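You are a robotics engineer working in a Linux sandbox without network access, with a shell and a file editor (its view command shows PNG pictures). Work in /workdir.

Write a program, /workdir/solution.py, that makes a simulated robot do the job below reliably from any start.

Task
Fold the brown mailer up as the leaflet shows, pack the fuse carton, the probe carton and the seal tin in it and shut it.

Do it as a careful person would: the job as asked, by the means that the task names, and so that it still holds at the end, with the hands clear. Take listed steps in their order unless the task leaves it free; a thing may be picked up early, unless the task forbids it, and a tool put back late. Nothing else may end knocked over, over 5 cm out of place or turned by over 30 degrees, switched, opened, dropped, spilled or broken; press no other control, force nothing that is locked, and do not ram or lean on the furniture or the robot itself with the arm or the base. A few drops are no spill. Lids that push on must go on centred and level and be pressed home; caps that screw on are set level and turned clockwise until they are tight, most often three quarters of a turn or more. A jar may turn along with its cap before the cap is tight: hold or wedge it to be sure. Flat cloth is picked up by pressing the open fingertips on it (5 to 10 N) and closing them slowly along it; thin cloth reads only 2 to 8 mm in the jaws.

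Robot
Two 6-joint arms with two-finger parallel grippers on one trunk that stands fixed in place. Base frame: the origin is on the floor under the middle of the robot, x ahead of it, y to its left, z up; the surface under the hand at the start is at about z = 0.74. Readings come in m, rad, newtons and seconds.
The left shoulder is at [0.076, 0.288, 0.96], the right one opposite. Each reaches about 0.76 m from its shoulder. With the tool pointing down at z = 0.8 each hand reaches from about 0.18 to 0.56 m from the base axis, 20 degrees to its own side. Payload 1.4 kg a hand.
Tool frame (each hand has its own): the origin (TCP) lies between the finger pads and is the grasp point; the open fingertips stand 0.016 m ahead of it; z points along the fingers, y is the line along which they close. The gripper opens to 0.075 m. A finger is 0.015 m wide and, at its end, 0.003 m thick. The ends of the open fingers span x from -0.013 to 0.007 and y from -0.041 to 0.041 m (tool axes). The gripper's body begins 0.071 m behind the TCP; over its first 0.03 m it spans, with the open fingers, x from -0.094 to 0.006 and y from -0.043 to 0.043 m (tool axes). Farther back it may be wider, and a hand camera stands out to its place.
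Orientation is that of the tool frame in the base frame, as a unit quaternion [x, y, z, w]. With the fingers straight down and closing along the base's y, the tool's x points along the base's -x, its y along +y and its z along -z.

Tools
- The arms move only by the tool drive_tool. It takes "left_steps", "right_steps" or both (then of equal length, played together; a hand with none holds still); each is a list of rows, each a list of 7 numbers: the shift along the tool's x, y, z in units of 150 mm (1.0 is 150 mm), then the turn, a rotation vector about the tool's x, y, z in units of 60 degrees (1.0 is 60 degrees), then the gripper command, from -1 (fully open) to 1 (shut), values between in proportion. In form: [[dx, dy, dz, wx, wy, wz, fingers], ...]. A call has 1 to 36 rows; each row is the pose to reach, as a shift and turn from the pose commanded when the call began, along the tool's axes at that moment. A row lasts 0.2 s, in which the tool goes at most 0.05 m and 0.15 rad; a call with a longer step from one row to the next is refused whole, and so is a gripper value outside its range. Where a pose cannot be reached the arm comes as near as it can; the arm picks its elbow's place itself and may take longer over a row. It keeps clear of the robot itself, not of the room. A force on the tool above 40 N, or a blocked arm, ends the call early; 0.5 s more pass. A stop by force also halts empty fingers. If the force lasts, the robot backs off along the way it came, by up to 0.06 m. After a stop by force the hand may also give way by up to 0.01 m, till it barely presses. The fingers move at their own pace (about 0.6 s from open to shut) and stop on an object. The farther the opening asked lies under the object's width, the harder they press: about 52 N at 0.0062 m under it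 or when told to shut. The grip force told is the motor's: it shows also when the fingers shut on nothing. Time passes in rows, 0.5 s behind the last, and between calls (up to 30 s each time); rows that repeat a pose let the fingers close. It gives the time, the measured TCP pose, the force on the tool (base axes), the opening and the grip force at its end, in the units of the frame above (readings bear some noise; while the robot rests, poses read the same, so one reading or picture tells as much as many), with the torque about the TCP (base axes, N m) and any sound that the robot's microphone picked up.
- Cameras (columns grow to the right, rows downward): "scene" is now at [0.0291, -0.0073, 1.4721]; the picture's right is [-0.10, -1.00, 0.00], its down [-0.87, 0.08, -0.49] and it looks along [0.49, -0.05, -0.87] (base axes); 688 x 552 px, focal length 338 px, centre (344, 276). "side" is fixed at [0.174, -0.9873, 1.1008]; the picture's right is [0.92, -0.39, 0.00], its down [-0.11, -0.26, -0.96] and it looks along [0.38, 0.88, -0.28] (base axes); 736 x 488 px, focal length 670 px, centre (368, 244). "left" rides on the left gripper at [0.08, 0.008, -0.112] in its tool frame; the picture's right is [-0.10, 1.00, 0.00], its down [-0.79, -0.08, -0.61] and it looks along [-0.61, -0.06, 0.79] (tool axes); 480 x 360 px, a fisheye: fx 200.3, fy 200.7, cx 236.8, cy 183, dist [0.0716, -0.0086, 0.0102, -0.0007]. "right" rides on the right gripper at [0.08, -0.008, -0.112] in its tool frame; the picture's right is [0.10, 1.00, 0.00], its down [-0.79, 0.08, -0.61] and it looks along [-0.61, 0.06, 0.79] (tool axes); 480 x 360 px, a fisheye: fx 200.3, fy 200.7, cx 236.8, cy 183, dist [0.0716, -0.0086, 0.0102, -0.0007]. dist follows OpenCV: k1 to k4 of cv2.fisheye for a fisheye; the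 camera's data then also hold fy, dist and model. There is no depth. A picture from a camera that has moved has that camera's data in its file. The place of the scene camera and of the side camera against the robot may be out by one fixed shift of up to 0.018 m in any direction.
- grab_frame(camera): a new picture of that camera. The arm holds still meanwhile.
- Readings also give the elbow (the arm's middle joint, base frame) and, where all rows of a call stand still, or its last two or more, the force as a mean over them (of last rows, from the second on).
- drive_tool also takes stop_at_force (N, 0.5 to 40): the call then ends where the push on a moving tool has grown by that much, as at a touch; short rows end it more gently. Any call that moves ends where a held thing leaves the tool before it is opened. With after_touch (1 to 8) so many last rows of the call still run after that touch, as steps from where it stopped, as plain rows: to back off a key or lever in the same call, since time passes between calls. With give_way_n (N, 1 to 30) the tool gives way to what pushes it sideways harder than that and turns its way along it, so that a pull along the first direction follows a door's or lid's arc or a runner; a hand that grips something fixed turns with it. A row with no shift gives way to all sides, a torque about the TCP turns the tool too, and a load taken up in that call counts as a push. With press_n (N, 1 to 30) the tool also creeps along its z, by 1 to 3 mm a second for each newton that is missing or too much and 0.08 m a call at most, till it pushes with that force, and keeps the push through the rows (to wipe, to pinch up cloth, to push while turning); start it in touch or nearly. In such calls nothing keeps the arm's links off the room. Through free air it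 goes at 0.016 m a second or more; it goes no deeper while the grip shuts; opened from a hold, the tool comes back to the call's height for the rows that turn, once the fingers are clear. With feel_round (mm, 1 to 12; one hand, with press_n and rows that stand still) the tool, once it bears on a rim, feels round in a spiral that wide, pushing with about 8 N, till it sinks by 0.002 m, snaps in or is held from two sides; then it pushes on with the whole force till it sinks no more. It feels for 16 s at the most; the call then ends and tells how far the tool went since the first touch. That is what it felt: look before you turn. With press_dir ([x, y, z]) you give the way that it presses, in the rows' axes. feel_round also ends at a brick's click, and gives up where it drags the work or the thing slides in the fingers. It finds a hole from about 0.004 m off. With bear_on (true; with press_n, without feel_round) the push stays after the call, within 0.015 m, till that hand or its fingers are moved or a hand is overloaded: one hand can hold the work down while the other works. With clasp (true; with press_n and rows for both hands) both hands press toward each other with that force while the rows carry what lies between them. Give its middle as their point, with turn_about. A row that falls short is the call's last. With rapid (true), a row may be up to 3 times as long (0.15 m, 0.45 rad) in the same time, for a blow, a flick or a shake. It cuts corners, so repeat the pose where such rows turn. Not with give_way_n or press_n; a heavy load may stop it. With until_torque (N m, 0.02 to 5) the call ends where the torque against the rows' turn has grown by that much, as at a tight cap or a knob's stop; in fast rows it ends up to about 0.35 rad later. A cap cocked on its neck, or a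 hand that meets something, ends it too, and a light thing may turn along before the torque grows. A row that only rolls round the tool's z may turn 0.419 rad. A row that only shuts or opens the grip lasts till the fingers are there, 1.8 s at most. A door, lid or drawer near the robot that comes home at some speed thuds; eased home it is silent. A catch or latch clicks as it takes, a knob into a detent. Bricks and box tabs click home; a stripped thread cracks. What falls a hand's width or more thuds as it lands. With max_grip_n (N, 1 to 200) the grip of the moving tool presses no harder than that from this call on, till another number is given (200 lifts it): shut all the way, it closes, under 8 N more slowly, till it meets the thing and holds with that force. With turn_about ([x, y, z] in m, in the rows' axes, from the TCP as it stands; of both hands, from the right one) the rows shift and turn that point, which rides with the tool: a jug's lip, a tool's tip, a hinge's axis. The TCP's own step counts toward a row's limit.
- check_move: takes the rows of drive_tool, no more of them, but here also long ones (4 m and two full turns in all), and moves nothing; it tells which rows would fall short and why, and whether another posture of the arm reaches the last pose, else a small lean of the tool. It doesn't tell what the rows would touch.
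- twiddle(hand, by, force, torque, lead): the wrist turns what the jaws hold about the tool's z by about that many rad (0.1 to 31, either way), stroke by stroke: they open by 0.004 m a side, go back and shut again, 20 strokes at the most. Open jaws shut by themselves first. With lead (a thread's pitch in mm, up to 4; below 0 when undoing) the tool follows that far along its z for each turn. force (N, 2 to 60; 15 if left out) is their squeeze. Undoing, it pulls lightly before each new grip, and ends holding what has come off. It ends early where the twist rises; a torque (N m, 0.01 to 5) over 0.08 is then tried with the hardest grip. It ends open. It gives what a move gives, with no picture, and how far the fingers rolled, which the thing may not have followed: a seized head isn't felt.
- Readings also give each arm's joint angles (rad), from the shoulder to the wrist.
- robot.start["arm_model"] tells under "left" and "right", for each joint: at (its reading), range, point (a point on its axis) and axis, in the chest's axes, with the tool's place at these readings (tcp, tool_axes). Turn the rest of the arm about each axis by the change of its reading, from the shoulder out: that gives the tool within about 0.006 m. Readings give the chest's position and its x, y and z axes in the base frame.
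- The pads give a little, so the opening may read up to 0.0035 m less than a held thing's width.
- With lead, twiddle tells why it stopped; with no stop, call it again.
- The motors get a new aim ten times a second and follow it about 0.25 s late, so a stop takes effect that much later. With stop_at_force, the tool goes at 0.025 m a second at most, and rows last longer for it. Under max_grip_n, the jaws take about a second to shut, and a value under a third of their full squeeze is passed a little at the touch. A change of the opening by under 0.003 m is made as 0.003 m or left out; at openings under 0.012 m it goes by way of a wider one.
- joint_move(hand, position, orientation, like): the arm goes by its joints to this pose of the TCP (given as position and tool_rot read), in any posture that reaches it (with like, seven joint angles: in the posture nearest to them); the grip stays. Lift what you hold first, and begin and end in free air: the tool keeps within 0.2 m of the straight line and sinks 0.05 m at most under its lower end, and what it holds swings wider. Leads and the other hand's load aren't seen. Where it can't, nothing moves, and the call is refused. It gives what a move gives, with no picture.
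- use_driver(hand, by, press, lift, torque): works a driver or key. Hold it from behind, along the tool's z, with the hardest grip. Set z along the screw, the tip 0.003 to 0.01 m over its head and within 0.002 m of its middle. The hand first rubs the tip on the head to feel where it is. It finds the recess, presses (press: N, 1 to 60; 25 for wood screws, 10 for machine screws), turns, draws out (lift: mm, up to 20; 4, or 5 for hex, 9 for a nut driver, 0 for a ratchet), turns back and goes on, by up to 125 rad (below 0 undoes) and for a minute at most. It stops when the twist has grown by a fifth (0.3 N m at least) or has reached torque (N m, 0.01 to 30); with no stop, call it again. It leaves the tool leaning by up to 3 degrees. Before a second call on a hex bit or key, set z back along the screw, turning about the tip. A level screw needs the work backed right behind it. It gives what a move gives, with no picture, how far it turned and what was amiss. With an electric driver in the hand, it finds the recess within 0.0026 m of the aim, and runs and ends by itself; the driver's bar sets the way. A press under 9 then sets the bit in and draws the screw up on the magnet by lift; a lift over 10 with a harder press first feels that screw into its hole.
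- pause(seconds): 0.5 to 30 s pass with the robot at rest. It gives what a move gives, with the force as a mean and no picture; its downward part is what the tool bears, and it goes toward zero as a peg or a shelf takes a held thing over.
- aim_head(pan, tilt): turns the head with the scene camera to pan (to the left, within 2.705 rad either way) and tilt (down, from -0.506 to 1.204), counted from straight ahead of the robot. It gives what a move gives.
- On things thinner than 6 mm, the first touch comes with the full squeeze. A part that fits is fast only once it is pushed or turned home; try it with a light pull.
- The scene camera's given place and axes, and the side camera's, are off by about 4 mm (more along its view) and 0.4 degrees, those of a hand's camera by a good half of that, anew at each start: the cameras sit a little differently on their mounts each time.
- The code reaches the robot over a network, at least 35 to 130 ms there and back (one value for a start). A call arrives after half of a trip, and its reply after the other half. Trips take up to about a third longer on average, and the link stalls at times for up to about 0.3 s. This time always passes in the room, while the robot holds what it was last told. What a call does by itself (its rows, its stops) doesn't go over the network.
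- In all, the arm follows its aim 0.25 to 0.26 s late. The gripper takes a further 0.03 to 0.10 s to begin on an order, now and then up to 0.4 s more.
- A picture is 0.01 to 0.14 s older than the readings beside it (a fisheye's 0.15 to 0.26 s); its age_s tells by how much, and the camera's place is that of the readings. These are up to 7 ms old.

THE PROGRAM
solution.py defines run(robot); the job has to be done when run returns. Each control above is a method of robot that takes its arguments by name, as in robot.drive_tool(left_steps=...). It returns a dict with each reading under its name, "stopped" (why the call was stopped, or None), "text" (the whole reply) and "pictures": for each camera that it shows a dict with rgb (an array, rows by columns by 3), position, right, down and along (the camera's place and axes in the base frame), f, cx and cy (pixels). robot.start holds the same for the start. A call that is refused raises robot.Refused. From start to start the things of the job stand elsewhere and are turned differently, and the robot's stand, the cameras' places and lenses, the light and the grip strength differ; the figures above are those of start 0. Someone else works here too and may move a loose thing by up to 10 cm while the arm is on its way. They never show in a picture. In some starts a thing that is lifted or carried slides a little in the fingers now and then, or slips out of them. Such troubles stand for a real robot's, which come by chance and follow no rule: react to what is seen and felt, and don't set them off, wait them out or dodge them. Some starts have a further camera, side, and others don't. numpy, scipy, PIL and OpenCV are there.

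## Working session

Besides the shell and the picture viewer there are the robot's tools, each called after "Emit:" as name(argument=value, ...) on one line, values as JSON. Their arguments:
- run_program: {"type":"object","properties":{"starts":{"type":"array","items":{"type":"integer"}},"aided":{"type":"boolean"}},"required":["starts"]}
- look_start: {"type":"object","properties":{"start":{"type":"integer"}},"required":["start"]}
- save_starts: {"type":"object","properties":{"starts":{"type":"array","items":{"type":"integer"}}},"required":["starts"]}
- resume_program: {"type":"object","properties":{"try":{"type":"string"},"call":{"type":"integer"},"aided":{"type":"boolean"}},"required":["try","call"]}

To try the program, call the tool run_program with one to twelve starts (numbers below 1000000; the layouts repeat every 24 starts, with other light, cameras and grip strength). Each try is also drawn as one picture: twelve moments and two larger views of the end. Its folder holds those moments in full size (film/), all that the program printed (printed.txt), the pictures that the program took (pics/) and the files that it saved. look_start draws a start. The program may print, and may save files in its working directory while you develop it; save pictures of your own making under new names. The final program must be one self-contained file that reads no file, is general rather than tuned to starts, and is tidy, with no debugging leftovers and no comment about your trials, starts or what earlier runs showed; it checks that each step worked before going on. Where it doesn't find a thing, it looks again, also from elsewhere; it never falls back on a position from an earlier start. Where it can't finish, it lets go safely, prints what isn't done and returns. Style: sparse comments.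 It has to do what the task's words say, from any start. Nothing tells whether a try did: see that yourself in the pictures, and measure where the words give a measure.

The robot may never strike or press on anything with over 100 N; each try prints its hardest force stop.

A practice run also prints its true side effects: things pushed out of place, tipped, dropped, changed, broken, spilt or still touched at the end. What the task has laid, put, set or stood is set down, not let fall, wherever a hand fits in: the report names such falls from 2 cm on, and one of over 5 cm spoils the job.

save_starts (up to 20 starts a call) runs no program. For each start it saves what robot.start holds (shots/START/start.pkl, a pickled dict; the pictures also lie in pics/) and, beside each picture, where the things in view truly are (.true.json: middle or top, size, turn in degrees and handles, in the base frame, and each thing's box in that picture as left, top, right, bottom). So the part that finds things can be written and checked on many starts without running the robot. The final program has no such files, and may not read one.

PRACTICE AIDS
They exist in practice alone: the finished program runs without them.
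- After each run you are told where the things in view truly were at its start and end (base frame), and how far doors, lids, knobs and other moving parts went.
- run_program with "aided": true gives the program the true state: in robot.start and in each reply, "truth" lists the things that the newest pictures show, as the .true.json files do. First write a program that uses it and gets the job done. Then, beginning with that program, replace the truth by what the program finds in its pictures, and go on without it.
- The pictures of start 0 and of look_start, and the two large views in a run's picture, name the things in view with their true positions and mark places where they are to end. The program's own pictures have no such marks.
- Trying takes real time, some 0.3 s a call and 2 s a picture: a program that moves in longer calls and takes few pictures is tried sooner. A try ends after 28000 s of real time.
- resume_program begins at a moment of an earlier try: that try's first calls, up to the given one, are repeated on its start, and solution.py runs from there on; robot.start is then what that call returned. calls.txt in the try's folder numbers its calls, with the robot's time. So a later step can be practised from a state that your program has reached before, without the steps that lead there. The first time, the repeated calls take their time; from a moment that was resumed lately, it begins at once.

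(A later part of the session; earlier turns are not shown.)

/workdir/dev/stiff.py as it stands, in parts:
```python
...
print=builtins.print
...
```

```bash
cd /workdir/dev; cat src/d_vision.py env.py lib0.py t_fit.py
```

```text
class Picture:
    """A camera picture with its lens, its place and a map of how brown each pixel is."""

    def __init__(self, name, data, cast=None):
        self.name, self.rgb = name, np.asarray(data["rgb"])
        R = Rotation.from_matrix(np.column_stack([data["right"], data["down"], data["along"]])).as_matrix()
        self.T = pose(np.array(data["position"]) * 1000, R)
        self.f = vec(data["f"], data.get("fy", data["f"]))
        self.centre = vec(data["cx"], data["cy"]) - 0.5
        self.dist = np.array(data["dist"]) if data.get("model") == "fisheye" else None
        self.size = self.rgb.shape[:2]
        self.cast = self.colour_cast() if cast is None else cast
        self.colour = cv2.GaussianBlur(self.rgb.astype(np.float32), (0, 0), 0.7) / self.cast
        r, g, b = self.colour.transpose(2, 0, 1)
        self.warmth = np.log((r + 8) / (b + 8))
        self.brown = r - b
        self.hidden = np.zeros(self.size, np.uint8)
        self.spread = np.diag(vec(12, 12, 12, 0.012, 0.012, 0.012) ** 2)

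    def colour_cast(self):
        px = cv2.blur(self.rgb.astype(np.float32), (5, 5))[::3, ::3].reshape(-1, 3)
        px = px[(px.min(1) > 25) & (px.max(1) < 245)]
        tint = np.log(px / px[:, 1:2])
        cold = tint[:, 0] - tint[:, 2] < np.percentile(tint[:, 0] - tint[:, 2], 70)
        middle = np.median(tint[cold], axis=0)
        for _ in range(8):
            middle = tint[np.linalg.norm(tint - middle, axis=1) < 0.09].mean(0)
        return np.exp(middle).astype(np.float32)

    def bend(self, theta):
        k, t2 = self.dist, theta ** 2
        return theta * (1 + t2 * (k[0] + t2 * (k[1] + t2 * (k[2] + t2 * k[3]))))

    def project(self, P):
        C = (np.asarray(P, float) - self.T[:3, 3]) @ self.T[:3, :3]
        if self.dist is None:
            return self.centre + self.f * C[..., :2] / np.maximum(C[..., 2:], 20)
        r = np.linalg.norm(C[..., :2], axis=-1, keepdims=True) + 1e-9
        theta = np.arctan2(r, C[..., 2:])
        return self.centre + self.f * C[..., :2] / r * (self.bend(np.minimum(theta, 1.45)) + np.maximum(theta - 1.45, 0))

    def on_plane(self, uv, z):
        xy = (np.asarray(uv, float) - self.centre) / self.f
        if self.dist is not None:
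            r = np.linalg.norm(xy, axis=-1, keepdims=True) + 1e-9
            theta = r.copy()
            for _ in range(12):
                theta -= 0.7 * (self.bend(theta) - r)
            xy = xy / r * np.tan(np.minimum(theta, 1.5))
        ray = np.concatenate([xy, np.ones_like(xy[..., :1])], -1) @ self.T[:3, :3].T
        return self.T[:3, 3] + ray * (z - self.T[2, 3]) / ray[..., 2:]

    def sample(self, image, uv, outside=0):
        uv = np.asarray(uv, np.float32)
        flat = uv if uv.ndim == 3 else uv[:, None]
        out = cv2.remap(image, flat, None, cv2.INTER_LINEAR, borderValue=outside)
        return out if uv.ndim == 3 else out[:, 0]

    def fill(self, mask, uv, value=1):
        cv2.fillPoly(mask, [np.round(np.clip(uv, -3000, 3000) * 8).astype(np.int32)], value, shift=3)

    def hide(self, pieces, margin):
        mask = np.zeros(self.size, np.uint8)
        for piece in pieces:
            i, j = np.triu_indices(len(piece), 1)
            P = np.vstack([piece] + [piece[i] + t * (piece[j] - piece[i]) for t in (0.25, 0.5, 0.75)])
            C = (P - self.T[:3, 3]) @ self.T[:3, :3]
            P = P[C[:, 2] > 0.1 * np.linalg.norm(C, axis=1)]
            if len(P) > 2:
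                self.fill(mask, cv2.convexHull(self.project(P).astype(np.float32))[:, 0])
        self.hidden |= cv2.dilate(mask, cv2.getStructuringElement(cv2.MORPH_ELLIPSE, (2 * margin + 1,) * 2))

    def card_mask(self):
        r, g, b = self.colour.transpose(2, 0, 1)
        return (self.warmth > 0.2) & (self.warmth < 0.95) & (self.brown > 24) & (g > b) & (r > g)

    def in_view(self, uv):
        ok = self.sample(self.hidden.astype(np.float32), uv, outside=1) < 0.01
        if self.dist is not None:
            ok &= np.linalg.norm((uv - self.centre) / self.f, axis=-1) < 1.12
        return ok


def draw_mailer(pic, frames):
    mask = np.zeros(pic.size, np.uint8)
    for name, F in frames.items():
        pic.fill(mask, pic.project(apply(F, RIMS[name][1])))
    return mask


def outline_points(pic, frames):
    """Points of the mailer's silhouette in a picture: place, panel, pixel and outward direction."""
    P, ahead, beyond, panel = [], [], [], []
    for i, (name, F) in enumerate(frames.items()):
        rim = RIMS[name][0]
        p, t, n = apply(F, rim[:, :3]), rim[:, 3:6] @ F[:3, :3].T, rim[:, 6:] @ F[:3, :3].T
        sight = p - pic.T[:3, 3]
        normal = np.cross(sight, t)
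        normal *= np.sign(np.sum(normal * n, axis=1, keepdims=True))
        normal /= np.linalg.norm(normal, axis=1, keepdims=True) + 1e-9
        p = p + HALF * np.sign(normal @ F[:3, 2])[:, None] * F[:3, 2]
        P.append(p)
        ahead.append(p + t)
        beyond.append(p + normal)
        panel.append(np.full(len(p), i))
    P, panel = np.vstack(P), np.concatenate(panel)
    uv = pic.project(P)
    t = pic.project(np.vstack(ahead)) - uv
    length = np.linalg.norm(t, axis=1) + 1e-9
    n = t[:, ::-1] * (1, -1) / length[:, None]
    n *= np.sign(np.sum(n * (pic.project(np.vstack(beyond)) - uv), axis=1, keepdims=True))
    mask = draw_mailer(pic, frames).astype(np.float32)
    ok = (pic.sample(mask, uv + 2 * n) < 0.3) & (pic.sample(mask, uv + 4.5 * n) < 0.3)
    ok &= pic.in_view(uv) & pic.in_view(uv + 3 * n) & pic.in_view(uv - 3 * n)
    return P[ok], panel[ok], uv[ok], n[ok], np.minimum(length[ok] * 5 / 3, 1.0)


def find_edges(pic, uv, n, reach):
    """How far along n, in pixels, the card really ends; NaN where no edge shows."""
    s = np.arange(-reach - 3, reach + 3.1, 0.5)
    where = uv[:, None] + s[None, :, None] * n[:, None]
    profile = pic.sample(pic.brown, where)
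    inside, outside = profile[:, :-12], profile[:, 12:]
    slope = profile[:, 4:-8] - profile[:, 8:-4]
    good = (inside > 22) & (outside < 0.55 * inside) & (slope > 5) & pic.in_view(where)[:, 12:]
    score = np.where(good, np.minimum(slope / np.maximum(inside, 1), 1), 0) * np.exp(-0.5 * (s[6:-6] / reach) ** 2)
    k = np.clip(score.argmax(1), 2, score.shape[1] - 3)
    rows, near = np.arange(len(k))[:, None], k[:, None] + np.arange(-2, 3)
    w = np.maximum(slope[rows, near] - 0.5 * slope[rows, near].max(1, keepdims=True), 0) + 1e-9
    return np.where(score.max(1) > 0, (s[6:-6][near] * w).sum(1) / w.sum(1), np.nan)


def twisted(T, twist, centre):
    R = expm(twist[3:])
    return pose(centre + twist[:3] - R @ centre, R) @ T


def fit_mailer(pics, guess, shift=5.0, loose=None, lift=0.05, reach=(14, 10, 7, 5, 3, 3, 2)):
    """Moves the model, its loose creases and the cameras until the silhouettes agree.

    shift is how far the mailer may have slid, loose tells by crease how far it may have turned.
    The result carries how sure each angle is and which share of each panel's rim was met."""
    loose = loose or {}
    names, order = list(loose), list(PANELS)
    m = 6 + len(names)
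    sigma = np.r_[shift, shift, lift, lift / 80, lift / 80, shift / 120, np.radians([loose[k] for k in names])]
    prior = np.zeros((m + 6 * len(pics),) * 2)
    prior[:m, :m] = np.diag(sigma ** -2.0)
    for i, pic in enumerate(pics):
        prior[m + 6 * i:m + 6 * i + 6, m + 6 * i:m + 6 * i + 6] = np.linalg.inv(pic.spread)
    moved = np.array([[k in lineage(panel) for k in names] for panel in order], float).reshape(len(order), -1)
    starts = [pic.T.copy() for pic in pics]
    x, box = np.zeros(len(prior)), guess.but()
    for r in reach:
        frames = box.frames()
        H, g = prior.copy(), -prior @ x
        met, seen = np.zeros(len(order)), np.zeros(len(order))
        for i, pic in enumerate(pics):
            P, panel, uv, n, weight = outline_points(pic, frames)
            if not len(P):
                continue
            d = find_edges(pic, uv, n, r)
            found = np.isfinite(d)
            d = np.where(found, d, 0)
            grad = np.column_stack([np.sum((pic.project(P + e) - uv) * n, axis=1) for e in np.eye(3)])
            J = np.zeros((len(P), len(x)))
            J[:, :3], J[:, 3:6] = grad, np.cross(P - box.T[:3, 3], grad)
            for j, k in enumerate(names):
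                point, axis = crease_line(k)
                F = frames[k]
                J[:, 6 + j] = moved[panel, j] * (np.cross(P - apply(F, point), grad) @ (F[:3, :3] @ axis))
            J[:, m + 6 * i:m + 6 * i + 6] = -np.hstack([grad, np.cross(P - pic.T[:3, 3], grad)])
            w = found * weight / (1 + (d / (0.35 * r)) ** 2) ** 2 / (0.4 + 0.25 * r) ** 2
            H += J.T @ (J * w[:, None])
            g += J.T @ (w * d)
            np.add.at(seen, panel, weight)
            np.add.at(met, panel, weight * (found & (np.abs(d) < 1.5)))
        x += np.linalg.solve(H, g)
        box = guess.but({k: guess.angles[k] + np.degrees(x[6 + j]) for j, k in enumerate(names)},
                        twisted(guess.T, x[:6], guess.T[:3, 3]))
        for i, pic in enumerate(pics):
            pic.T = twisted(starts[i], x[m + 6 * i:m + 6 * i + 6], starts[i][:3, 3])
    cov = np.linalg.inv(H)
    for i, pic in enumerate(pics):
        pic.fitted = cov[m + 6 * i:m + 6 * i + 6, m + 6 * i:m + 6 * i + 6]
    box.doubt = {k: np.degrees(np.sqrt(cov[6 + j, 6 + j])) for j, k in enumerate(names)}
    box.met, box.seen = dict(zip(order, met)), dict(zip(order, seen))
    box.match = met.sum() / max(seen.sum(), 1)
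    return box
import sys,glob,pickle,json,os,time
for _f in sorted(glob.glob('/workdir/dev/src/*.py')): exec(compile(open(_f).read(),_f,'exec'))
np.set_printoptions(precision=1,suppress=True,linewidth=200)
def start(s): return pickle.load(open(f'/workdir/shots/{s}/start.pkl','rb'))
def truth(s):
    T={}
    for f in glob.glob(f'/workdir/shots/{s}/pics/*.true.json'):
        for t in json.load(open(f))['things']: T[t['name']]=t
    return T
SHORT={'front wall':'front','back wall':'back','lid':'lid','tuck flap':'tuck'}
for _s,_t in(('right','+'),('left','-')):
    for _a,_b in(('front ear','front_ear'),('back ear','back_ear'),('lid wing','wing'),('outer wall','outer'),('wall top','top'),('inner wall','inner')): SHORT[_s+' '+_a]=_b+_t
def true_box(things):
    if isinstance(things,list): things={t['name']:t for t in things}
    b=things['brown mailer'];parts={SHORT[n[13:]]:t for n,t in things.items() if n[13:] in SHORT}
    M=Mailer(np.eye(4),{k:t['now'] for k,t in parts.items()});F=M.frames()
    A=[vec(0,0,1.5)];B=[np.array(b['centre'])*1000]
    for k,t in parts.items():
        if all(a in parts for a in lineage(k)[:-1]) or not any(abs(t['now'])>1 for t in parts.values()):
            pt=crease_line(k)[0].copy()
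            if 'ear' in k: pt[1]=96.2*(1 if 'back' in k else -1)
            if 'wing' in k: pt[1]=187.9
            A.append(apply(F[k],pt));B.append(np.array(t['pivot'])*1000)
    A=np.array(A)[:,:2];B=np.array(B)[:,:2];a,c=A-A.mean(0),B-B.mean(0)
    yaw=np.degrees(np.arctan2(np.sum(a[:,0]*c[:,1]-a[:,1]*c[:,0]),np.sum(a*c))) if len(A)>3 else b['yaw']
    t=B.mean(0)-rot(EZ,yaw)[:2,:2]@A.mean(0);M.T=flat_pose(*t,yaw);M.known=set(parts);M.tilt=b['tilt'];return M
def overlay(pic,box,k=2,full=False):
    im=cv2.resize((255*(pic.rgb/255)**.75).astype('u1'),None,fx=k,fy=k,interpolation=cv2.INTER_CUBIC)
    cs,_=cv2.findContours(cv2.resize(pic.hidden,None,fx=k,fy=k,interpolation=0),cv2.RETR_LIST,cv2.CHAIN_APPROX_SIMPLE);cv2.drawContours(im,cs,-1,(0,160,255),1)
    if box is None: return im
    if full:
        for n,F in box.frames().items(): cv2.polylines(im,[np.round((pic.project(apply(F,RIMS[n][1]))+.5)*k-.5).astype(np.int32)],True,(255,255,0),1)
    P,pa,uv,n,w=outline_points(pic,box.frames())
    if len(P):
        d=find_edges(pic,uv,n,2)
        for p,e in zip(uv,d): cv2.circle(im,tuple(np.round((p+.5)*k-.5).astype(int)),1,(0,255,0) if abs(e)<1.5 else (255,0,0),-1)
    return im
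def show(ims,cols=3,name='m'):
    h=max(i.shape[0] for i in ims);w=max(i.shape[1] for i in ims);W=np.zeros((h*((len(ims)+cols-1)//cols),w*cols,3),'u1')
    for i,im in enumerate(ims): W[i//cols*h:i//cols*h+im.shape[0],i%cols*w:i%cols*w+im.shape[1]]=im
    cv2.imwrite(f'/workdir/pics/{name}.png',W[...,::-1])
def read_pose(r,h): return pose(np.array(r[h+'_position'])*1000,Rotation.from_quat(r[h+'_tool_rot']).as_matrix())
import numpy as np, cv2, time, pickle
from scipy.spatial.transform import Rotation as Rot, Slerp
np.set_printoptions(precision=4,suppress=True,linewidth=200)
TABLE=0.74
def rotv(v): return Rot.from_rotvec(v).as_matrix()
def rx(d): return rotv([np.radians(d),0,0])
def ry(d): return rotv([0,np.radians(d),0])
def rz(d): return rotv([0,0,np.radians(d)])
def logr(R): return Rot.from_matrix(R).as_rotvec()
DOWN=np.diag([-1.,1,-1])
def unit(v): v=np.asarray(v,float); return v/np.linalg.norm(v)
def frame(z,x=None,y=None):
    z=unit(z)
    if x is not None:
        x=unit(np.asarray(x,float)-z*(z@np.asarray(x,float))); return np.column_stack([x,np.cross(z,x),z])
    y=unit(np.asarray(y,float)-z*(z@np.asarray(y,float))); return np.column_stack([np.cross(y,z),y,z])
class Kin:
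    J=[0,1,3,4,5,6]
    def __init__(s,m,chest=(0,0,.96)):
        s.at=np.array(m['at'])[s.J]; s.P=np.array(m['point'])[s.J]+chest; A=np.array(m['axis'])[s.J]; s.A=A/np.linalg.norm(A,axis=1)[:,None]
        s.lim=np.array(m['range'])[s.J]; s.tcp=np.array(m['tcp'])+chest; s.R=Rot.from_matrix(np.array(m['tool_axes']).T).as_matrix()
    def fk(s,q,full=False):
        R=np.eye(3);t=np.zeros(3);ps=[];As=[]
        for i in range(6):
            a=R@s.A[i];p=R@s.P[i]+t;ps.append(p);As.append(a)
            Q=cv2.Rodrigues(a*(q[i]-s.at[i]))[0];R=Q@R;t=Q@(t-p)+p
        if full: return R@s.tcp+t,R@s.R,np.array(ps),np.array(As)
        return R@s.tcp+t,R@s.R
    def ik(s,p,R,q=None,n=60):
        q=np.array(s.at if q is None else q,float)
        for _ in range(n):
            p0,R0,ps,As=s.fk(q,True)
            e=np.r_[p-p0,.2*cv2.Rodrigues(R@R0.T)[0].ravel()]
            if e@e<1e-9: break
            J=np.vstack([np.cross(As,p0-ps).T,.2*As.T])
            d=J.T@np.linalg.solve(J@J.T+1e-4*np.eye(6),e); d*=min(1,.4/(abs(d).max()+1e-9))
            q=np.clip(q+d,s.lim[:,0],s.lim[:,1])
        return q,np.linalg.norm(e)
class Bot:
    def __init__(s,robot,cmd=None):
        s.r=robot; s.last=robot.start; s.cmd={}; s.g={}
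        for h in('left','right'):
            s.cmd[h]=s.pose(h); s.g[h]=s.last[h+'_width']
        if cmd: s.cmd,s.g=cmd
        s.log=[]; s.n=0
    def pose(s,h): return np.array(s.last[h+'_position'],float),Rot.from_quat(s.last[h+'_tool_rot']).as_matrix()
    def path(s,h,way,v,w):
        p0,R0=s.cmd[h];g0=s.g[h];out=[]
        for wp in way:
            p=p0 if wp[0] is None else np.array(wp[0],float);R=R0 if len(wp)<2 or wp[1] is None else wp[1];g=g0 if len(wp)<3 or wp[2] is None else wp[2]
            d=logr(R0.T@R);n=max(1,int(np.ceil(max(np.linalg.norm(p-p0)/(v*.2),np.linalg.norm(d)/(w*.2))-1e-6)))
            for i in range(1,n+1): out.append((p0+(p-p0)*i/n,R0@rotv(d*i/n),g0+(g-g0)*i/n))
            p0,R0,g0=p,R,g
        return out
    def move(s,left=None,right=None,v=.2,w=.7,hold=0,**kw):
        P={h:s.path(h,way,v,w) for h,way in(('left',left),('right',right)) if way}
        n=max(map(len,P.values()))+hold
        for h in P: P[h]+=[P[h][-1]]*(n-len(P[h]))
        for i in range(0,n,36):
            a={}
            for h in P:
                p0,R0=s.cmd[h]
                a[h+'_steps']=[[*map(float,R0.T@(p-p0)/.15),*map(float,logr(R0.T@R)/(np.pi/3)),float(np.clip(1-2*g/.075,-1,1))] for p,R,g in P[h][i:i+36]]
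            s.last=s.r.drive_tool(**a,**kw); s.n+=1
            for h in P:
                p,R,g=P[h][i:i+36][-1]; s.cmd[h]=(p,R); s.g[h]=g
            s.log.append(({h:s.cmd[h] for h in s.cmd},{k:v for k,v in s.last.items() if k not in('pictures','truth')}))
            for l in s.last['text'].split('\n'):
                if not any(k in l for k in('_position','_rot','_force:','_torque','_width','_joint','_elbow','chest','head pan','time_s','joints allow','mean force','mean torque')): print('   !',l[:200])
            if s.last['stopped']:
                print('STOPPED',s.last['stopped'])
                for h in P: s.cmd[h]=s.pose(h)
                break
        return s.last
    def say(s,tag='',hs=('left','right')):
        for h in hs:
            p,R=s.pose(h);pc,Rc=s.cmd[h]
            print(f'[{s.n}] {tag} {h[0]} p',np.round(p*1000,1),'lag',np.round((p-pc)*1000,1),np.round(np.degrees(logr(R@Rc.T)),1),'F',s.last[h+'_force'],'w',s.last[h+'_width'])
    def pic(s,cam):
        r=s.r.grab_frame(camera=cam); s.n+=1; s.last=r
        s.log.append(({h:s.cmd[h] for h in s.cmd},r)); s.truth={t['name'].replace('brown mailer ',''):t for t in r.get('truth',[])} if isinstance(r.get('truth'),list) else {t['name'].replace('brown mailer ',''):t for t in (r.get('truth') or {}).get('things',[])}
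        return r['pictures'][cam]
    def angles(s,tag='',cam='scene'):
        s.pic(cam);T=s.truth;b=T.get('brown mailer',{})
        print(f'[{s.n}]',tag,'box',b.get('centre'),b.get('yaw'),b.get('tilt'),{k:round(t['now']) for k,t in T.items() if 'now' in t and abs(t['now'])>.6})
        return T
    def save(s): pickle.dump(s.log,open('log.pkl','wb'))
class Blank:
    def __init__(s,c,yaw): s.c=np.array([c[0],c[1],TABLE]); s.R=rz(yaw)
    def p(s,x,y,z=0): return s.c+s.R@np.array([x,y,z])/1000
    def d(s,x,y,z=0): return s.R@np.array([x,y,z],float)
def tip(p,R,t=(-.003,0,.016),g=None): return (np.array(p)-R@np.array(t),R,g)
def truth0(robot):
    T=robot.start['truth']; return {t['name'].replace('brown mailer ',''):t for t in T}
def sd(a): return np.sin(np.radians(a))
def cd(a): return np.cos(np.radians(a))
import builtins
_out=open('out.txt','w')
def print(*a,**k): builtins.print(*a,**k,file=_out,flush=True)
def press(b,h,F,k=700.):
    for _ in range(8):
        f=b.last[h+'_force'][2]
        if f>F-1: break
        b.move(**{h:[(b.cmd[h][0]-[0,0,min(.01,(F-f)/k)],)]},hold=2)
    b.say('press',[h])
def touch(b,h,F=2):
    for _ in range(20):
        b.move(**{h:[(b.cmd[h][0]-[0,0,.0015],)]},hold=2)
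        if b.last[h+'_mean force'][2]>F: break
    b.say('touch',[h])
exec(open('/workdir/dev/env.py').read())
ims=[];rect=[]
for s in range(24):
    st=start(s);tb=true_box(truth(s));ch={h:Chain(st['arm_model'][h],st['chest position']) for h in HANDS}
    line=f'{s:2d}'
    for c in('scene','left','right'):
        pic=Picture(c,st['pictures'][c]);T0=pic.T.copy()
        for h in HANDS:
            P=arm_pieces(ch[h],ch[h].at,75)
            pic.hide(P[:5] if h==c else P,3)
        if c!='scene': pic.spread=np.diag(vec(10,10,10,.06,.06,.06)**2)
        t=time.time();b=fit_mailer([pic],tb,shift=.01,reach=(25,20,14,10,7,5,3,3,2))
        if c=='scene': line+=f' {b.match:.2f} {pic.T[:3,3]-T0[:3,3]} {np.degrees(logm(pic.T[:3,:3]@T0[:3,:3].T))}'
        else:
            R=read_pose(st,c);Tt=pic.T@inv(T0)@R
            line+=f' | {b.match:.2f} {Tt[:3,3]-R[:3,3]} {np.degrees(logm(Tt[:3,:3]@R[:3,:3].T))}'
            if b.match>.8:
                xs,ys=np.meshgrid(np.arange(-260,260,.5),np.arange(330,-145,-.5));uv=pic.project(apply(b.T,np.stack([xs,ys,0*xs+3],-1)))
                res=np.minimum(np.linalg.norm(np.gradient(uv,axis=0),axis=-1),np.linalg.norm(np.gradient(uv,axis=1),axis=-1))
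                rect.append((pic.sample(pic.colour,uv),pic.in_view(uv)*res**4))
        if s in(12,14): ims.append(overlay(pic,b,1))
    print(line)
show(ims)
im=(sum(a*w[...,None] for a,w in rect)/(sum(w for a,w in rect)[...,None]+1e-12)).clip(0,255).astype('u1')
im=cv2.resize(im,None,fx=2,fy=2,interpolation=cv2.INTER_CUBIC)
for n,(_,_,_,o) in PANELS.items():
    for p in resample(o,3): cv2.circle(im,(int(round((p[0]+260)*4+.5)),int(round((330-p[1])*4+.5))),1,(0,0,255),-1)
cv2.imwrite('/workdir/pics/rect.png',im[:,900:][...,::-1])
```

View /workdir/start0/pics/000_scene.png

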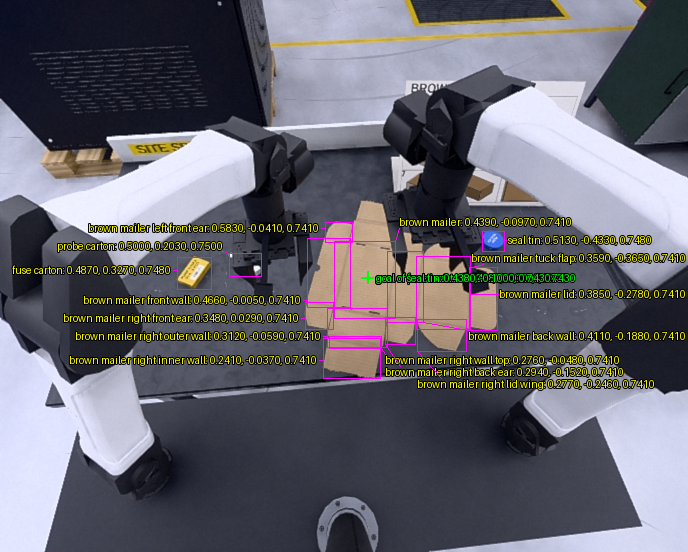

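View /workdir/start0/pics/000_side.png

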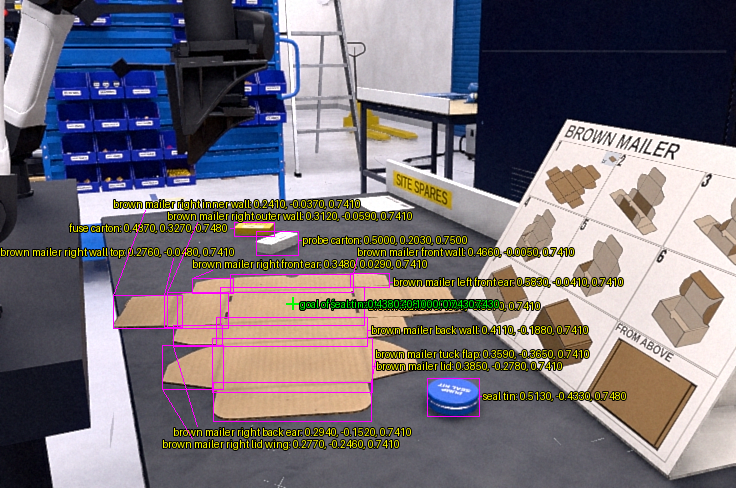

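```bash
cd /workdir; cat solution.py; ls runs/009_start10 runs/009_start10/*; cat dev/stiff.py; python3 - <<'E'
import json
d=json.load(open('/workdir/shots/10/pics/000_scene.true.json'))
for t in d['things'][:8]: print(t)
E
```

```text
import sys; sys.path.insert(0,'/workdir/dev')
from lib0 import *
def run(robot):
    b=Bot(robot); B=Blank((.389,.022),-112)
    # front wall by left hand
    RR=frame([.1,.6,-1],x=[-1,0,0])
    tilt=12; X=-35
    R=frame(B.d(0,sd(tilt),-cd(tilt)),x=B.d(-1,0,0))
    low=(-.003,.02*np.sign(-R[2,1]),.016)
    b.move(right=[tip(B.p(40,-20,80),RR,g=0),tip(B.p(40,-20,15),RR),tip(B.p(40,-20,0),RR)]); press(b,'right',18)
    b.move(left=[tip(B.p(X,-138,60),R,low,.04),tip(B.p(X,-138,4),R,low)],hold=1); touch(b,'left',1.5); b.pic('left')
    p0=b.cmd['left'][0]
    for i in range(1,12):
        b.move(left=[(p0+B.d(0,.004*i,0),)],hold=2)
        f=np.array(b.last['left_mean force'])
        if f@B.d(0,-1,0)>8: break
    b.say(i,['left']); b.angles(cam='left'); p0=b.cmd['left'][0]
    for z in (3,6,9,12,15,18,22,26,32,40,50):
        b.move(left=[(p0+B.d(0,(68-np.sqrt(68**2-max(0,z-8)**2))/1000,z/1000),)],hold=2); b.say(z,['left']); b.angles(cam='left')
    b.move(left=[(p0+B.d(0,-.04,.07),)],hold=2); b.angles(cam='left')
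    b.move(left=[([.3,.2,.9],)],right=[(b.cmd['right'][0]+[0,0,.1],)]); T=b.angles()['brown mailer']; B=Blank(T['centre'],T['yaw'])
    RL=frame([.2,-.6,-1],x=[-1,0,0])
    b.move(right=[([.3,-.2,.9],DOWN,.075)])
    b.move(left=[tip(B.p(0,0,80),RL,g=0),tip(B.p(0,0,15),RL),tip(B.p(0,0,0),RL)]); press(b,'left',12)
    R=frame(B.d(-sd(tilt),0,-cd(tilt)),x=B.d(0,-1,0))
    low=(-.003,.02*np.sign(-R[2,1]),.016)
    b.move(right=[tip(B.p(245,0,60),R,low,.04),tip(B.p(245,0,4),R,low)],hold=1); touch(b,'right',1.5); z=-2
    b.move(right=[tip(B.p(219,0,z),R,low)],hold=2,v=.02); b.say('in',['right'])
    def arc(a0,a1,r): return [tip(B.p(98.4+r*cd(a),0,z+r*sd(a)),R,low) for a in np.linspace(a0,a1,int(abs(a1-a0)/3)+2)[1:]]
    b.move(right=arc(0,30,120),hold=2,v=.04); b.say('up',['right']); b.angles(cam='right')
    for x,h in((180,65),(150,70),(120,70),(90,70),(150,70),(190,70),(250,70)):
        b.move(right=[tip(B.p(x,0,h),R,low)],hold=2,v=.05); b.say(x,['right']); b.angles(cam='right')
    b.save()
runs/009_start10/calls.txt
runs/009_start10/film.png
runs/009_start10/log.pkl
runs/009_start10/out.txt
runs/009_start10/printed.txt
runs/009_start10/solution.py

runs/009_start10:
calls.txt
film
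film.png
log.pkl
out.txt
pics
printed.txt
solution.py

runs/009_start10/film:
00_0s.png
01_6s.png
02_18s.png
03_24s.png
04_35s.png
05_40s.png
06_51s.png
07_51s.png
08_63s.png
09_71s.png
10_82s.png
11_85s.png

runs/009_start10/pics:
000_left.json
000_left.png
000_right.json
000_right.png
000_scene.json
000_scene.png
000_side.json
000_side.png
017_left.json
017_left.png
030_left.json
030_left.png
032_left.json
032_left.png
035_left.json
035_left.png
037_left.json
037_left.png
039_left.json
039_left.png
042_left.json
042_left.png
044_left.json
044_left.png
046_left.json
046_left.png
048_left.json
048_left.png
051_left.json
051_left.png
053_left.json
053_left.png
055_left.json
055_left.png
057_left.json
057_left.png
060_scene.json
060_scene.png
074_right.json
074_right.png
076_right.json
076_right.png
078_right.json
078_right.png
081_right.json
081_right.png
083_right.json
083_right.png
085_right.json
085_right.png
088_right.json
088_right.png
090_right.json
090_right.png
import sys,glob;sys.path.insert(0,'/workdir/dev')
import os;os.chdir('/tmp')
from lib0 import *
print=builtins.print
s=pickle.load(open('/workdir/shots/0/start.pkl','rb'))
K={h:Kin(s['arm_model'][h]) for h in('left','right')}
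D=[];fk=[]
for f in sorted(glob.glob('/workdir/runs/00[4-9]*/log.pkl')):
    for cmd,r in pickle.load(open(f,'rb')):
        for h in K:
            if h+'_joint angles' not in r: continue
            q=np.array(r[h+'_joint angles'])[Kin.J]; p,R,ps,As=K[h].fk(q,True)
            fk.append(np.r_[p-r[h+'_position'],logr(R@Rot.from_quat(r[h+'_tool_rot']).as_matrix().T)])
            if h+'_mean force' not in r: continue
            q,_=K[h].ik(np.array(r[h+'_position']),Rot.from_quat(r[h+'_tool_rot']).as_matrix(),q)
            qc,e=K[h].ik(*cmd[h],q)
            J=np.vstack([np.cross(As,p-ps).T,As.T])
            tau=J.T@np.r_[r[h+'_mean force'],r.get(h+'_mean torque',r[h+'_torque'])]
            D.append(np.r_[q-qc,tau])
D=np.array(D);print(len(D),np.mean(fk,0),np.std(fk,0)); print([k for k in r if k!='truth'])
for j in range(6):
    d,t=D[:,j],D[:,6+j];k=t@d/(d@d);print(j,'k',k,t@t/(t@d),'res',np.std(t-k*d),'range',abs(t).max(),'median|dq|',np.degrees(np.median(abs(d))))
import PIL.Image,PIL.ImageDraw
im=PIL.Image.new('RGB',(1200,800),'white');dr=PIL.ImageDraw.Draw(im)
for j in range(6):
    d,t=D[:,j],D[:,6+j];x0,y0=j%3*400+200,j//3*400+200
    dr.line([x0-190,y0,x0+190,y0],'gray');dr.line([x0,y0-190,x0,y0+190],'gray');dr.text((x0-190,y0-190),f'j{j} dq {np.degrees(abs(d).max()):.1f}deg tau {abs(t).max():.2f}','black')
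    for a,b in zip(d/abs(d).max()*190,t/abs(t).max()*190): dr.ellipse([x0+a-1,y0-b-1,x0+a+1,y0-b+1],'blue')
im.save('/workdir/pics/m.png')
{'name': 'brown mailer', 'centre': [0.389, 0.022, 0.741], 'size': [0.196, 0.123, 0.003], 'yaw': -112.0, 'tilt': 0, 'foot_top_z': [0.74, 0.743], 'box': [340, 265, 430, 342]}
{'name': 'fuse carton', 'centre': [0.289, 0.376, 0.748], 'size': [0.072, 0.044, 0.016], 'yaw': 46.0, 'tilt': 0, 'foot_top_z': [0.74, 0.756], 'box': [230, 282, 257, 313]}
{'name': 'brown mailer inside', 'top': [0.393, 0.021, 0.743], 'size': [0.152, 0.096], 'yaw': -112.0}
{'name': 'probe carton', 'centre': [0.585, 0.377, 0.75], 'size': [0.085, 0.036, 0.02], 'yaw': 176.0, 'tilt': 0, 'foot_top_z': [0.74, 0.76], 'box': [275, 203, 299, 227]}
{'name': 'seal tin', 'centre': [0.393, -0.28, 0.748], 'size': [0.053, 0.053, 0.016], 'yaw': -73.0, 'tilt': 0, 'foot_top_z': [0.74, 0.756], 'box': [494, 320, 519, 343]}
{'name': 'brown mailer left front ear', 'centre': [0.347, 0.171, 0.741], 'handles': [[0.358, 0.19, 0.741]], 'moves': 'turns', 'axis': [0.93, -0.37, 0.0], 'pivot': [0.334, 0.146, 0.741], 'now': -0.0, 'shut_open': [90.0, 0.0], 'box': [312, 287, 340, 315]}
{'name': 'brown mailer left inner wall', 'centre': [0.465, 0.214, 0.741], 'handles': [[0.475, 0.238, 0.741]], 'moves': 'turns', 'axis': [0.93, -0.37, 0.0], 'pivot': [0.453, 0.183, 0.741], 'now': 0.0, 'shut_open': [90.0, 0.0], 'box': [302, 241, 347, 280]}
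{'name': 'brown mailer left wall top', 'centre': [0.452, 0.18, 0.741], 'moves': 'turns', 'axis': [0.93, -0.37, 0.0], 'pivot': [0.45, 0.177, 0.741], 'now': 0.0, 'shut_open': [90.0, 0.0], 'box': [320, 253, 348, 281]}
```

```bash
cd /workdir; cat runs/009_start10/out.txt | cut -c1-220; cat runs/005_start10/solution.py; cat runs/005_start10/out.txt | cut -c1-220
```

```text
[8] press r p [368.7   8.8 752.7] lag [17.6 24.5 48. ] [ 9.1 -2.   0.9] F [-2.1, -6.4, 17.7] w 0.0
[13] touch l p [291.1 101.7 760.5] lag [ 0.8 -1.1  2.7] [-0.1 -0.1  0.3] F [-0.8, 1.1, 3.1] w 0.0389
[24] 10 l p [297.1 101.5 757.9] lag [-30.3  13.6   0.1] [3.  6.2 0.1] F [-7.7, 1.3, 8.0] w 0.0394
[25]  box [0.401, 0.05, 0.741] -112.0 0 {}
[26] 3 l p [303.1 101.5 758.7] lag [-24.3  13.6  -2.1] [2.6 5.1 0.4] F [-4.3, 1.3, 4.3] w 0.0394
[27]  box [0.404, 0.05, 0.741] -113.0 0 {}
[28] 6 l p [305.9 102.3 759.1] lag [-21.5  14.4  -4.7] [2.5 4.7 0.6] F [-3.1, 1.8, 1.5] w 0.0394
[29]  box [0.406, 0.05, 0.741] -113.0 0 {}
[30] 9 l p [306.  102.3 759.3] lag [-21.4  14.4  -7.5] [2.5 4.7 0.6] F [-3.1, 1.9, 0.1] w 0.0394
[31]  box [0.406, 0.05, 0.741] -113.0 0 {}
[32] 12 l p [306.  102.2 759.5] lag [-21.5  14.4 -10.3] [2.5 4.7 0.6] F [-2.7, 1.0, 0.2] w 0.0394
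[33]  box [0.406, 0.05, 0.741] -113.0 0 {}
[34] 15 l p [306.2 102.2 761.8] lag [-21.6  14.5 -11. ] [2.5 4.7 0.6] F [-1.1, 1.7, -1.8] w 0.0394
[35]  box [0.406, 0.05, 0.741] -113.0 0 {'front wall': 2}
[36] 18 l p [321.3  90.6 771.1] lag [-6.8  3.  -4.7] [0.5 1.4 0.3] F [-0.2, 0.1, 0.0] w 0.0389
[37]  box [0.407, 0.05, 0.741] -114.0 0 {'front wall': 1}
[38] 22 l p [324.4  87.6 776.1] lag [-4.4  0.3 -3.7] [-0.1  0.7  0.2] F [0.7, 0.0, -1.7] w 0.0389
[39]  box [0.407, 0.05, 0.741] -114.0 0 {'front wall': 1}
[40] 26 l p [326.   86.8 780.7] lag [-3.7 -0.2 -3.1] [-0.3  0.6  0.1] F [0.3, 0.6, -1.1] w 0.0389
[41]  box [0.407, 0.05, 0.741] -114.0 0 {'front wall': 1}
[42] 32 l p [328.5  86.3 786.8] lag [-3.   0.1 -3. ] [-0.2  0.5  0. ] F [-1.0, 0.4, -0.4] w 0.0389
[43]  box [0.407, 0.05, 0.741] -114.0 0 {'front wall': 1}
[44] 40 l p [332.   84.4 795.2] lag [-2.8 -0.5 -2.6] [-0.2  0.5  0. ] F [0.3, 0.1, -0.2] w 0.0389
[45]  box [0.407, 0.05, 0.741] -114.0 0 {'front wall': 1}
[46] 50 l p [337.7  82.9 805.5] lag [-3.2  0.5 -2.3] [-0.2  0.4 -0.1] F [-0.2, -0.7, -0.5] w 0.0389
[47]  box [0.407, 0.05, 0.741] -114.0 0 {'front wall': 1}
[49]  box [0.407, 0.05, 0.741] -114.0 0 {'front wall': 1}
[51]  box [0.403, 0.046, 0.742] -113.0 0 {'front wall': 1}
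[55] press l p [402.4  45.5 759.1] lag [ 5.1 -8.4 24.7] [-3.4 -0.7 -0.4] F [-3.4, 3.3, 11.1] w 0.0
[59] touch r p [ 312.7 -163.1  762.4] lag [1.8 0.3 3.1] [-0.2 -0.1  0.1] F [-0.2, 0.1, 1.4] w 0.0403
[60] in r p [ 312.5 -158.9  760.8] lag [ -8.5 -19.4   3. ] [-4.4  1.9  0.1] F [-0.6, -6.5, 8.5] w 0.0406
[61] up r p [ 327.  -127.1  814.3] lag [-0.5 -3.  -3.5] [-0.8  0.3 -0.1] F [0.5, -0.1, -0.1] w 0.0403
[62]  box [0.408, 0.037, 0.741] -113.0 0 {'front wall': 1}
[63] 180 r p [ 336.7 -104.8  824.5] lag [ 0.4 -1.2 -0.3] [-0.1 -0.2  0. ] F [-0.5, -0.7, -0.5] w 0.0403
[64]  box [0.408, 0.037, 0.741] -113.0 0 {'front wall': 1}
[65] 150 r p [348.4 -77.1 830.6] lag [ 0.4 -1.1  0.8] [ 0.3 -0.1  0. ] F [-1.4, -1.0, 0.7] w 0.0403
[66]  box [0.408, 0.037, 0.741] -113.0 0 {'front wall': 1}
[67] 120 r p [360.2 -47.6 830.4] lag [0.5 0.7 0.6] [ 0.3 -0.1  0. ] F [-1.5, -0.4, -0.2] w 0.0403
[68]  box [0.408, 0.037, 0.741] -113.0 0 {'front wall': 1}
[69] 90 r p [371.3 -21.  831.6] lag [-0.1 -0.3  1.8] [0.3 0.  0. ] F [-0.5, -1.2, -0.9] w 0.0403
[70]  box [0.408, 0.037, 0.741] -113.0 0 {'front wall': 1}
[71] 150 r p [347.7 -76.  828. ] lag [-0.3 -0.  -1.8] [-0.5  0.3 -0.1] F [1.6, 1.1, -1.1] w 0.0403
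[72]  box [0.408, 0.037, 0.741] -113.0 0 {'front wall': 1}
[73] 190 r p [ 333.9 -112.   828.6] lag [ 1.6  0.8 -1.2] [-0.3  0.2 -0.1] F [2.6, 1.7, -1.8] w 0.0403
[74]  box [0.408, 0.037, 0.741] -113.0 0 {'front wall': 1}
[75] 250 r p [ 308.7 -167.3  829.5] lag [-0.2  0.7 -0.3] [-0.3  0.4 -0. ] F [0.6, 0.5, -0.9] w 0.0403
[76]  box [0.408, 0.037, 0.741] -113.0 0 {'front wall': 1}
import sys; sys.path.insert(0,'/workdir/dev')
from lib0 import *
def run(robot):
    b=Bot(robot); B=Blank((.389,.022),-112)
    RL=frame([.2,-.3,-1],x=[-1,1,0])
    b.move(left=[tip(B.p(-60,0,80),RL,g=0),tip(B.p(-60,0,15),RL),tip(B.p(-60,0,-10),RL)])
    for tilt in (12,30):
        R=frame(B.d(-sd(tilt),0,-cd(tilt)),x=B.d(0,-1,0))
        low=(-.003,.0375*np.sign(-R[2,1]),.016)
        b.move(right=[tip(B.p(245,0,60),R,low),tip(B.p(245,0,8),R,low)],hold=1); b.say(tilt,['right'])
        z=8; f0=b.last['right_force'][2]
        while z>-15:
            z-=1.5; b.move(right=[tip(B.p(245,0,z),R,low)],hold=2)
            if b.last['right_mean force'][2]>2: break
        b.say(z,['right']); b.pic('right')
        x=245; z+=.5
        while x>215:
            x-=2; b.move(right=[tip(B.p(x,0,z),R,low)],hold=2); b.say(x,['right'])
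            if np.array(b.last['right_mean force'])@B.d(1,0,0)>5: break
        b.pic('right')
        r=x-98.4
        for a in (2,4,7,12,20,30):
            b.move(right=[tip(B.p(98.4+r*cd(a),0,z+r*sd(a)),R,low)],hold=2,v=.04); b.say(a,['right'])
            if a in(4,12,30): b.angles(cam='right')
        b.move(right=[tip(B.p(260,0,60),R,low)],hold=2); b.angles(cam='right')
    b.save()
[2] 12 r p [ 308.6 -174.1  771.8] lag [ 1.7 -1.   0.4] [-0.1 -0.6  0.3] F [0.0, 0.2, 0.5] w 0.0751
[9] -2.5 r p [ 309.2 -173.3  763.3] lag [ 2.3 -0.2  2.4] [-0.2 -0.5  0.1] F [-0.6, -1.1, 2.5] w 0.0751
[11] 243 r p [ 309.2 -173.1  763.3] lag [ 1.5 -1.8  1.9] [-0.2 -0.5  0.1] F [0.0, -1.1, 2.3] w 0.0751
[12] 241 r p [ 309.1 -172.8  763.1] lag [ 0.7 -3.4  1.7] [-0.5 -0.5  0.1] F [0.0, -2.6, 3.8] w 0.0751
[13] 239 r p [ 309.  -172.5  762.8] lag [-0.2 -5.   1.4] [-1.  -0.3  0.1] F [-0.3, -3.2, 3.0] w 0.0751
[14] 237 r p [ 309.  -172.1  762.4] lag [-0.9 -6.4  1. ] [-1.5 -0.2  0.2] F [-0.8, -3.5, 4.1] w 0.0751
[15] 235 r p [ 309.4 -167.   763. ] lag [-1.3 -3.2  1.6] [-0.9 -0.2  0.2] F [-0.6, -1.0, 1.6] w 0.0751
[16] 233 r p [ 309.4 -166.7  762.6] lag [-2.  -4.7  1.2] [-1.1  0.1  0.2] F [-0.7, -3.1, 2.7] w 0.0751
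[17] 231 r p [ 309.3 -166.3  762.5] lag [-2.9 -6.2  1.1] [-1.3  0.2  0.3] F [-1.0, -2.5, 2.9] w 0.0751
[18] 229 r p [ 309.3 -166.   762.2] lag [-3.6 -7.7  0.8] [-1.8  0.3  0.3] F [-0.5, -2.6, 2.3] w 0.0751
[19] 227 r p [ 309.4 -165.8  762. ] lag [-4.3 -9.4  0.6] [-2.2  0.5  0.3] F [-0.4, -3.6, 3.7] w 0.0751
[20] 225 r p [ 309.7 -165.7  761.8] lag [ -4.7 -11.1   0.4] [-2.5  0.7  0.2] F [-1.2, -3.4, 3.0] w 0.0751
[21] 223 r p [ 309.8 -165.5  761.6] lag [ -5.4 -12.8   0.2] [-2.8  0.9  0.3] F [-0.3, -4.0, 4.4] w 0.0751
[22] 221 r p [ 309.7 -165.2  761.3] lag [ -6.2 -14.3  -0.1] [-3.3  0.9  0.5] F [-1.2, -5.3, 4.4] w 0.0751
[23] 219 r p [ 309.7 -164.9  761.1] lag [ -7.  -15.9  -0.3] [-3.6  1.   0.4] F [-2.0, -4.9, 4.4] w 0.0751
[25] 2 r p [ 309.7 -164.8  761.3] lag [ -7.  -15.9  -4.4] [-3.6  1.   0.4] F [-1.2, -4.1, -0.1] w 0.0751
[26] 4 r p [ 309.3 -164.1  762.7] lag [ -7.5 -15.4  -7.2] [-3.8  1.4  0.2] F [0.0, -3.4, -0.2] w 0.0751
[27]  box [0.389, 0.022, 0.741] -112.0 0 {}
[28] 7 r p [ 308.5 -163.4  769. ] lag [ -8.5 -15.2  -7.1] [-3.7  1.6  0.2] F [0.0, -3.3, -1.4] w 0.0751
[29] 12 r p [ 307.9 -162.1  778.3] lag [ -9.8 -15.5  -8.2] [-3.8  1.9  0.1] F [0.0, -3.2, -1.7] w 0.0751
[30]  box [0.389, 0.023, 0.741] -112.0 0 {'right inner wall': 2, 'right wall top': 3, 'right outer wall': 4}
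[31] 20 r p [ 308.5 -157.9  795.5] lag [-10.9 -15.6  -7.2] [-3.8  2.   0.1] F [-2.0, -3.2, 0.0] w 0.0751
[32] 30 r p [ 311.6 -150.   815.8] lag [-11.1 -16.   -5.9] [-4.   2.4  0.2] F [-1.5, -3.7, -0.2] w 0.0751
[33]  box [0.389, 0.023, 0.741] -113.0 0 {'right inner wall': 11, 'right wall top': 12, 'right outer wall': 12}
[35]  box [0.389, 0.023, 0.741] -113.0 0 {'right inner wall': -1, 'right wall top': -1, 'right outer wall': 1}
[36] 30 r p [ 304.7 -180.   782.1] lag [1.1 1.3 1.5] [-0.1 -0.3 -0.2] F [-1.1, 0.2, 1.0] w 0.0751
[43] -2.5 r p [ 305.3 -180.7  773.1] lag [1.7 0.6 3. ] [-0.1 -0.1 -0.2] F [-0.8, -0.2, 2.4] w 0.0748
[45] 243 r p [ 304.8 -179.8  773.1] lag [ 0.4 -0.3  2.5] [-0.1 -0.  -0.1] F [-1.0, -0.5, 3.9] w 0.0751
[46] 241 r p [ 304.9 -179.3  773. ] lag [-0.2 -1.7  2.4] [-0.2  0.1 -0.3] F [-1.8, -3.0, 4.2] w 0.0751
[47] 239 r p [ 305.  -179.3  772.7] lag [-0.9 -3.5  2.1] [-0.3  0.3 -0.4] F [-1.8, -3.8, 5.6] w 0.0751
[48] 237 r p [ 305.1 -179.   772.5] lag [-1.5 -5.1  1.9] [-0.6  0.6 -0.7] F [-2.2, -5.6, 6.6] w 0.0751
[50] 2 r p [ 304.3 -176.1  772.8] lag [-2.3 -2.3 -2.6] [-0.7  0.7 -0.2] F [0.2, -0.1, -0.8] w 0.0751
[51] 4 r p [ 306.7 -175.8  777.1] lag [-0.  -2.2 -3.2] [-0.7  0.2 -0.2] F [0.5, 0.4, -0.3] w 0.0751
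[52]  box [0.389, 0.023, 0.741] -113.0 0 {'right inner wall': -1, 'right wall top': -1, 'right outer wall': 1}
[53] 7 r p [ 307.1 -175.4  784.3] lag [ 0.1 -2.4 -3.2] [-0.6  0.1 -0.2] F [-0.3, -0.9, -0.4] w 0.0751
[54] 12 r p [ 306.8 -173.1  796.1] lag [-0.9 -2.  -3.3] [-0.4  0.3 -0.3] F [-0.7, 0.4, -0.4] w 0.0751
[55]  box [0.389, 0.023, 0.741] -113.0 0 {'right inner wall': -1, 'right wall top': -1, 'right outer wall': 1}
[56] 20 r p [ 308.2 -167.5  815.3] lag [-1.5 -1.3 -2.7] [-0.2  0.1 -0.2] F [0.6, 0.6, -0.9] w 0.0751
[57] 30 r p [ 312.9 -156.4  838.5] lag [-0.7  0.3 -1.4] [ 0.2  0.3 -0. ] F [0.2, -1.1, -1.1] w 0.0751
[58]  box [0.389, 0.023, 0.741] -113.0 0 {'right inner wall': -1, 'right wall top': -1, 'right outer wall': 1}
[60]  box [0.389, 0.023, 0.741] -113.0 0 {'right inner wall': -1, 'right wall top': -1, 'right outer wall': 1}
```

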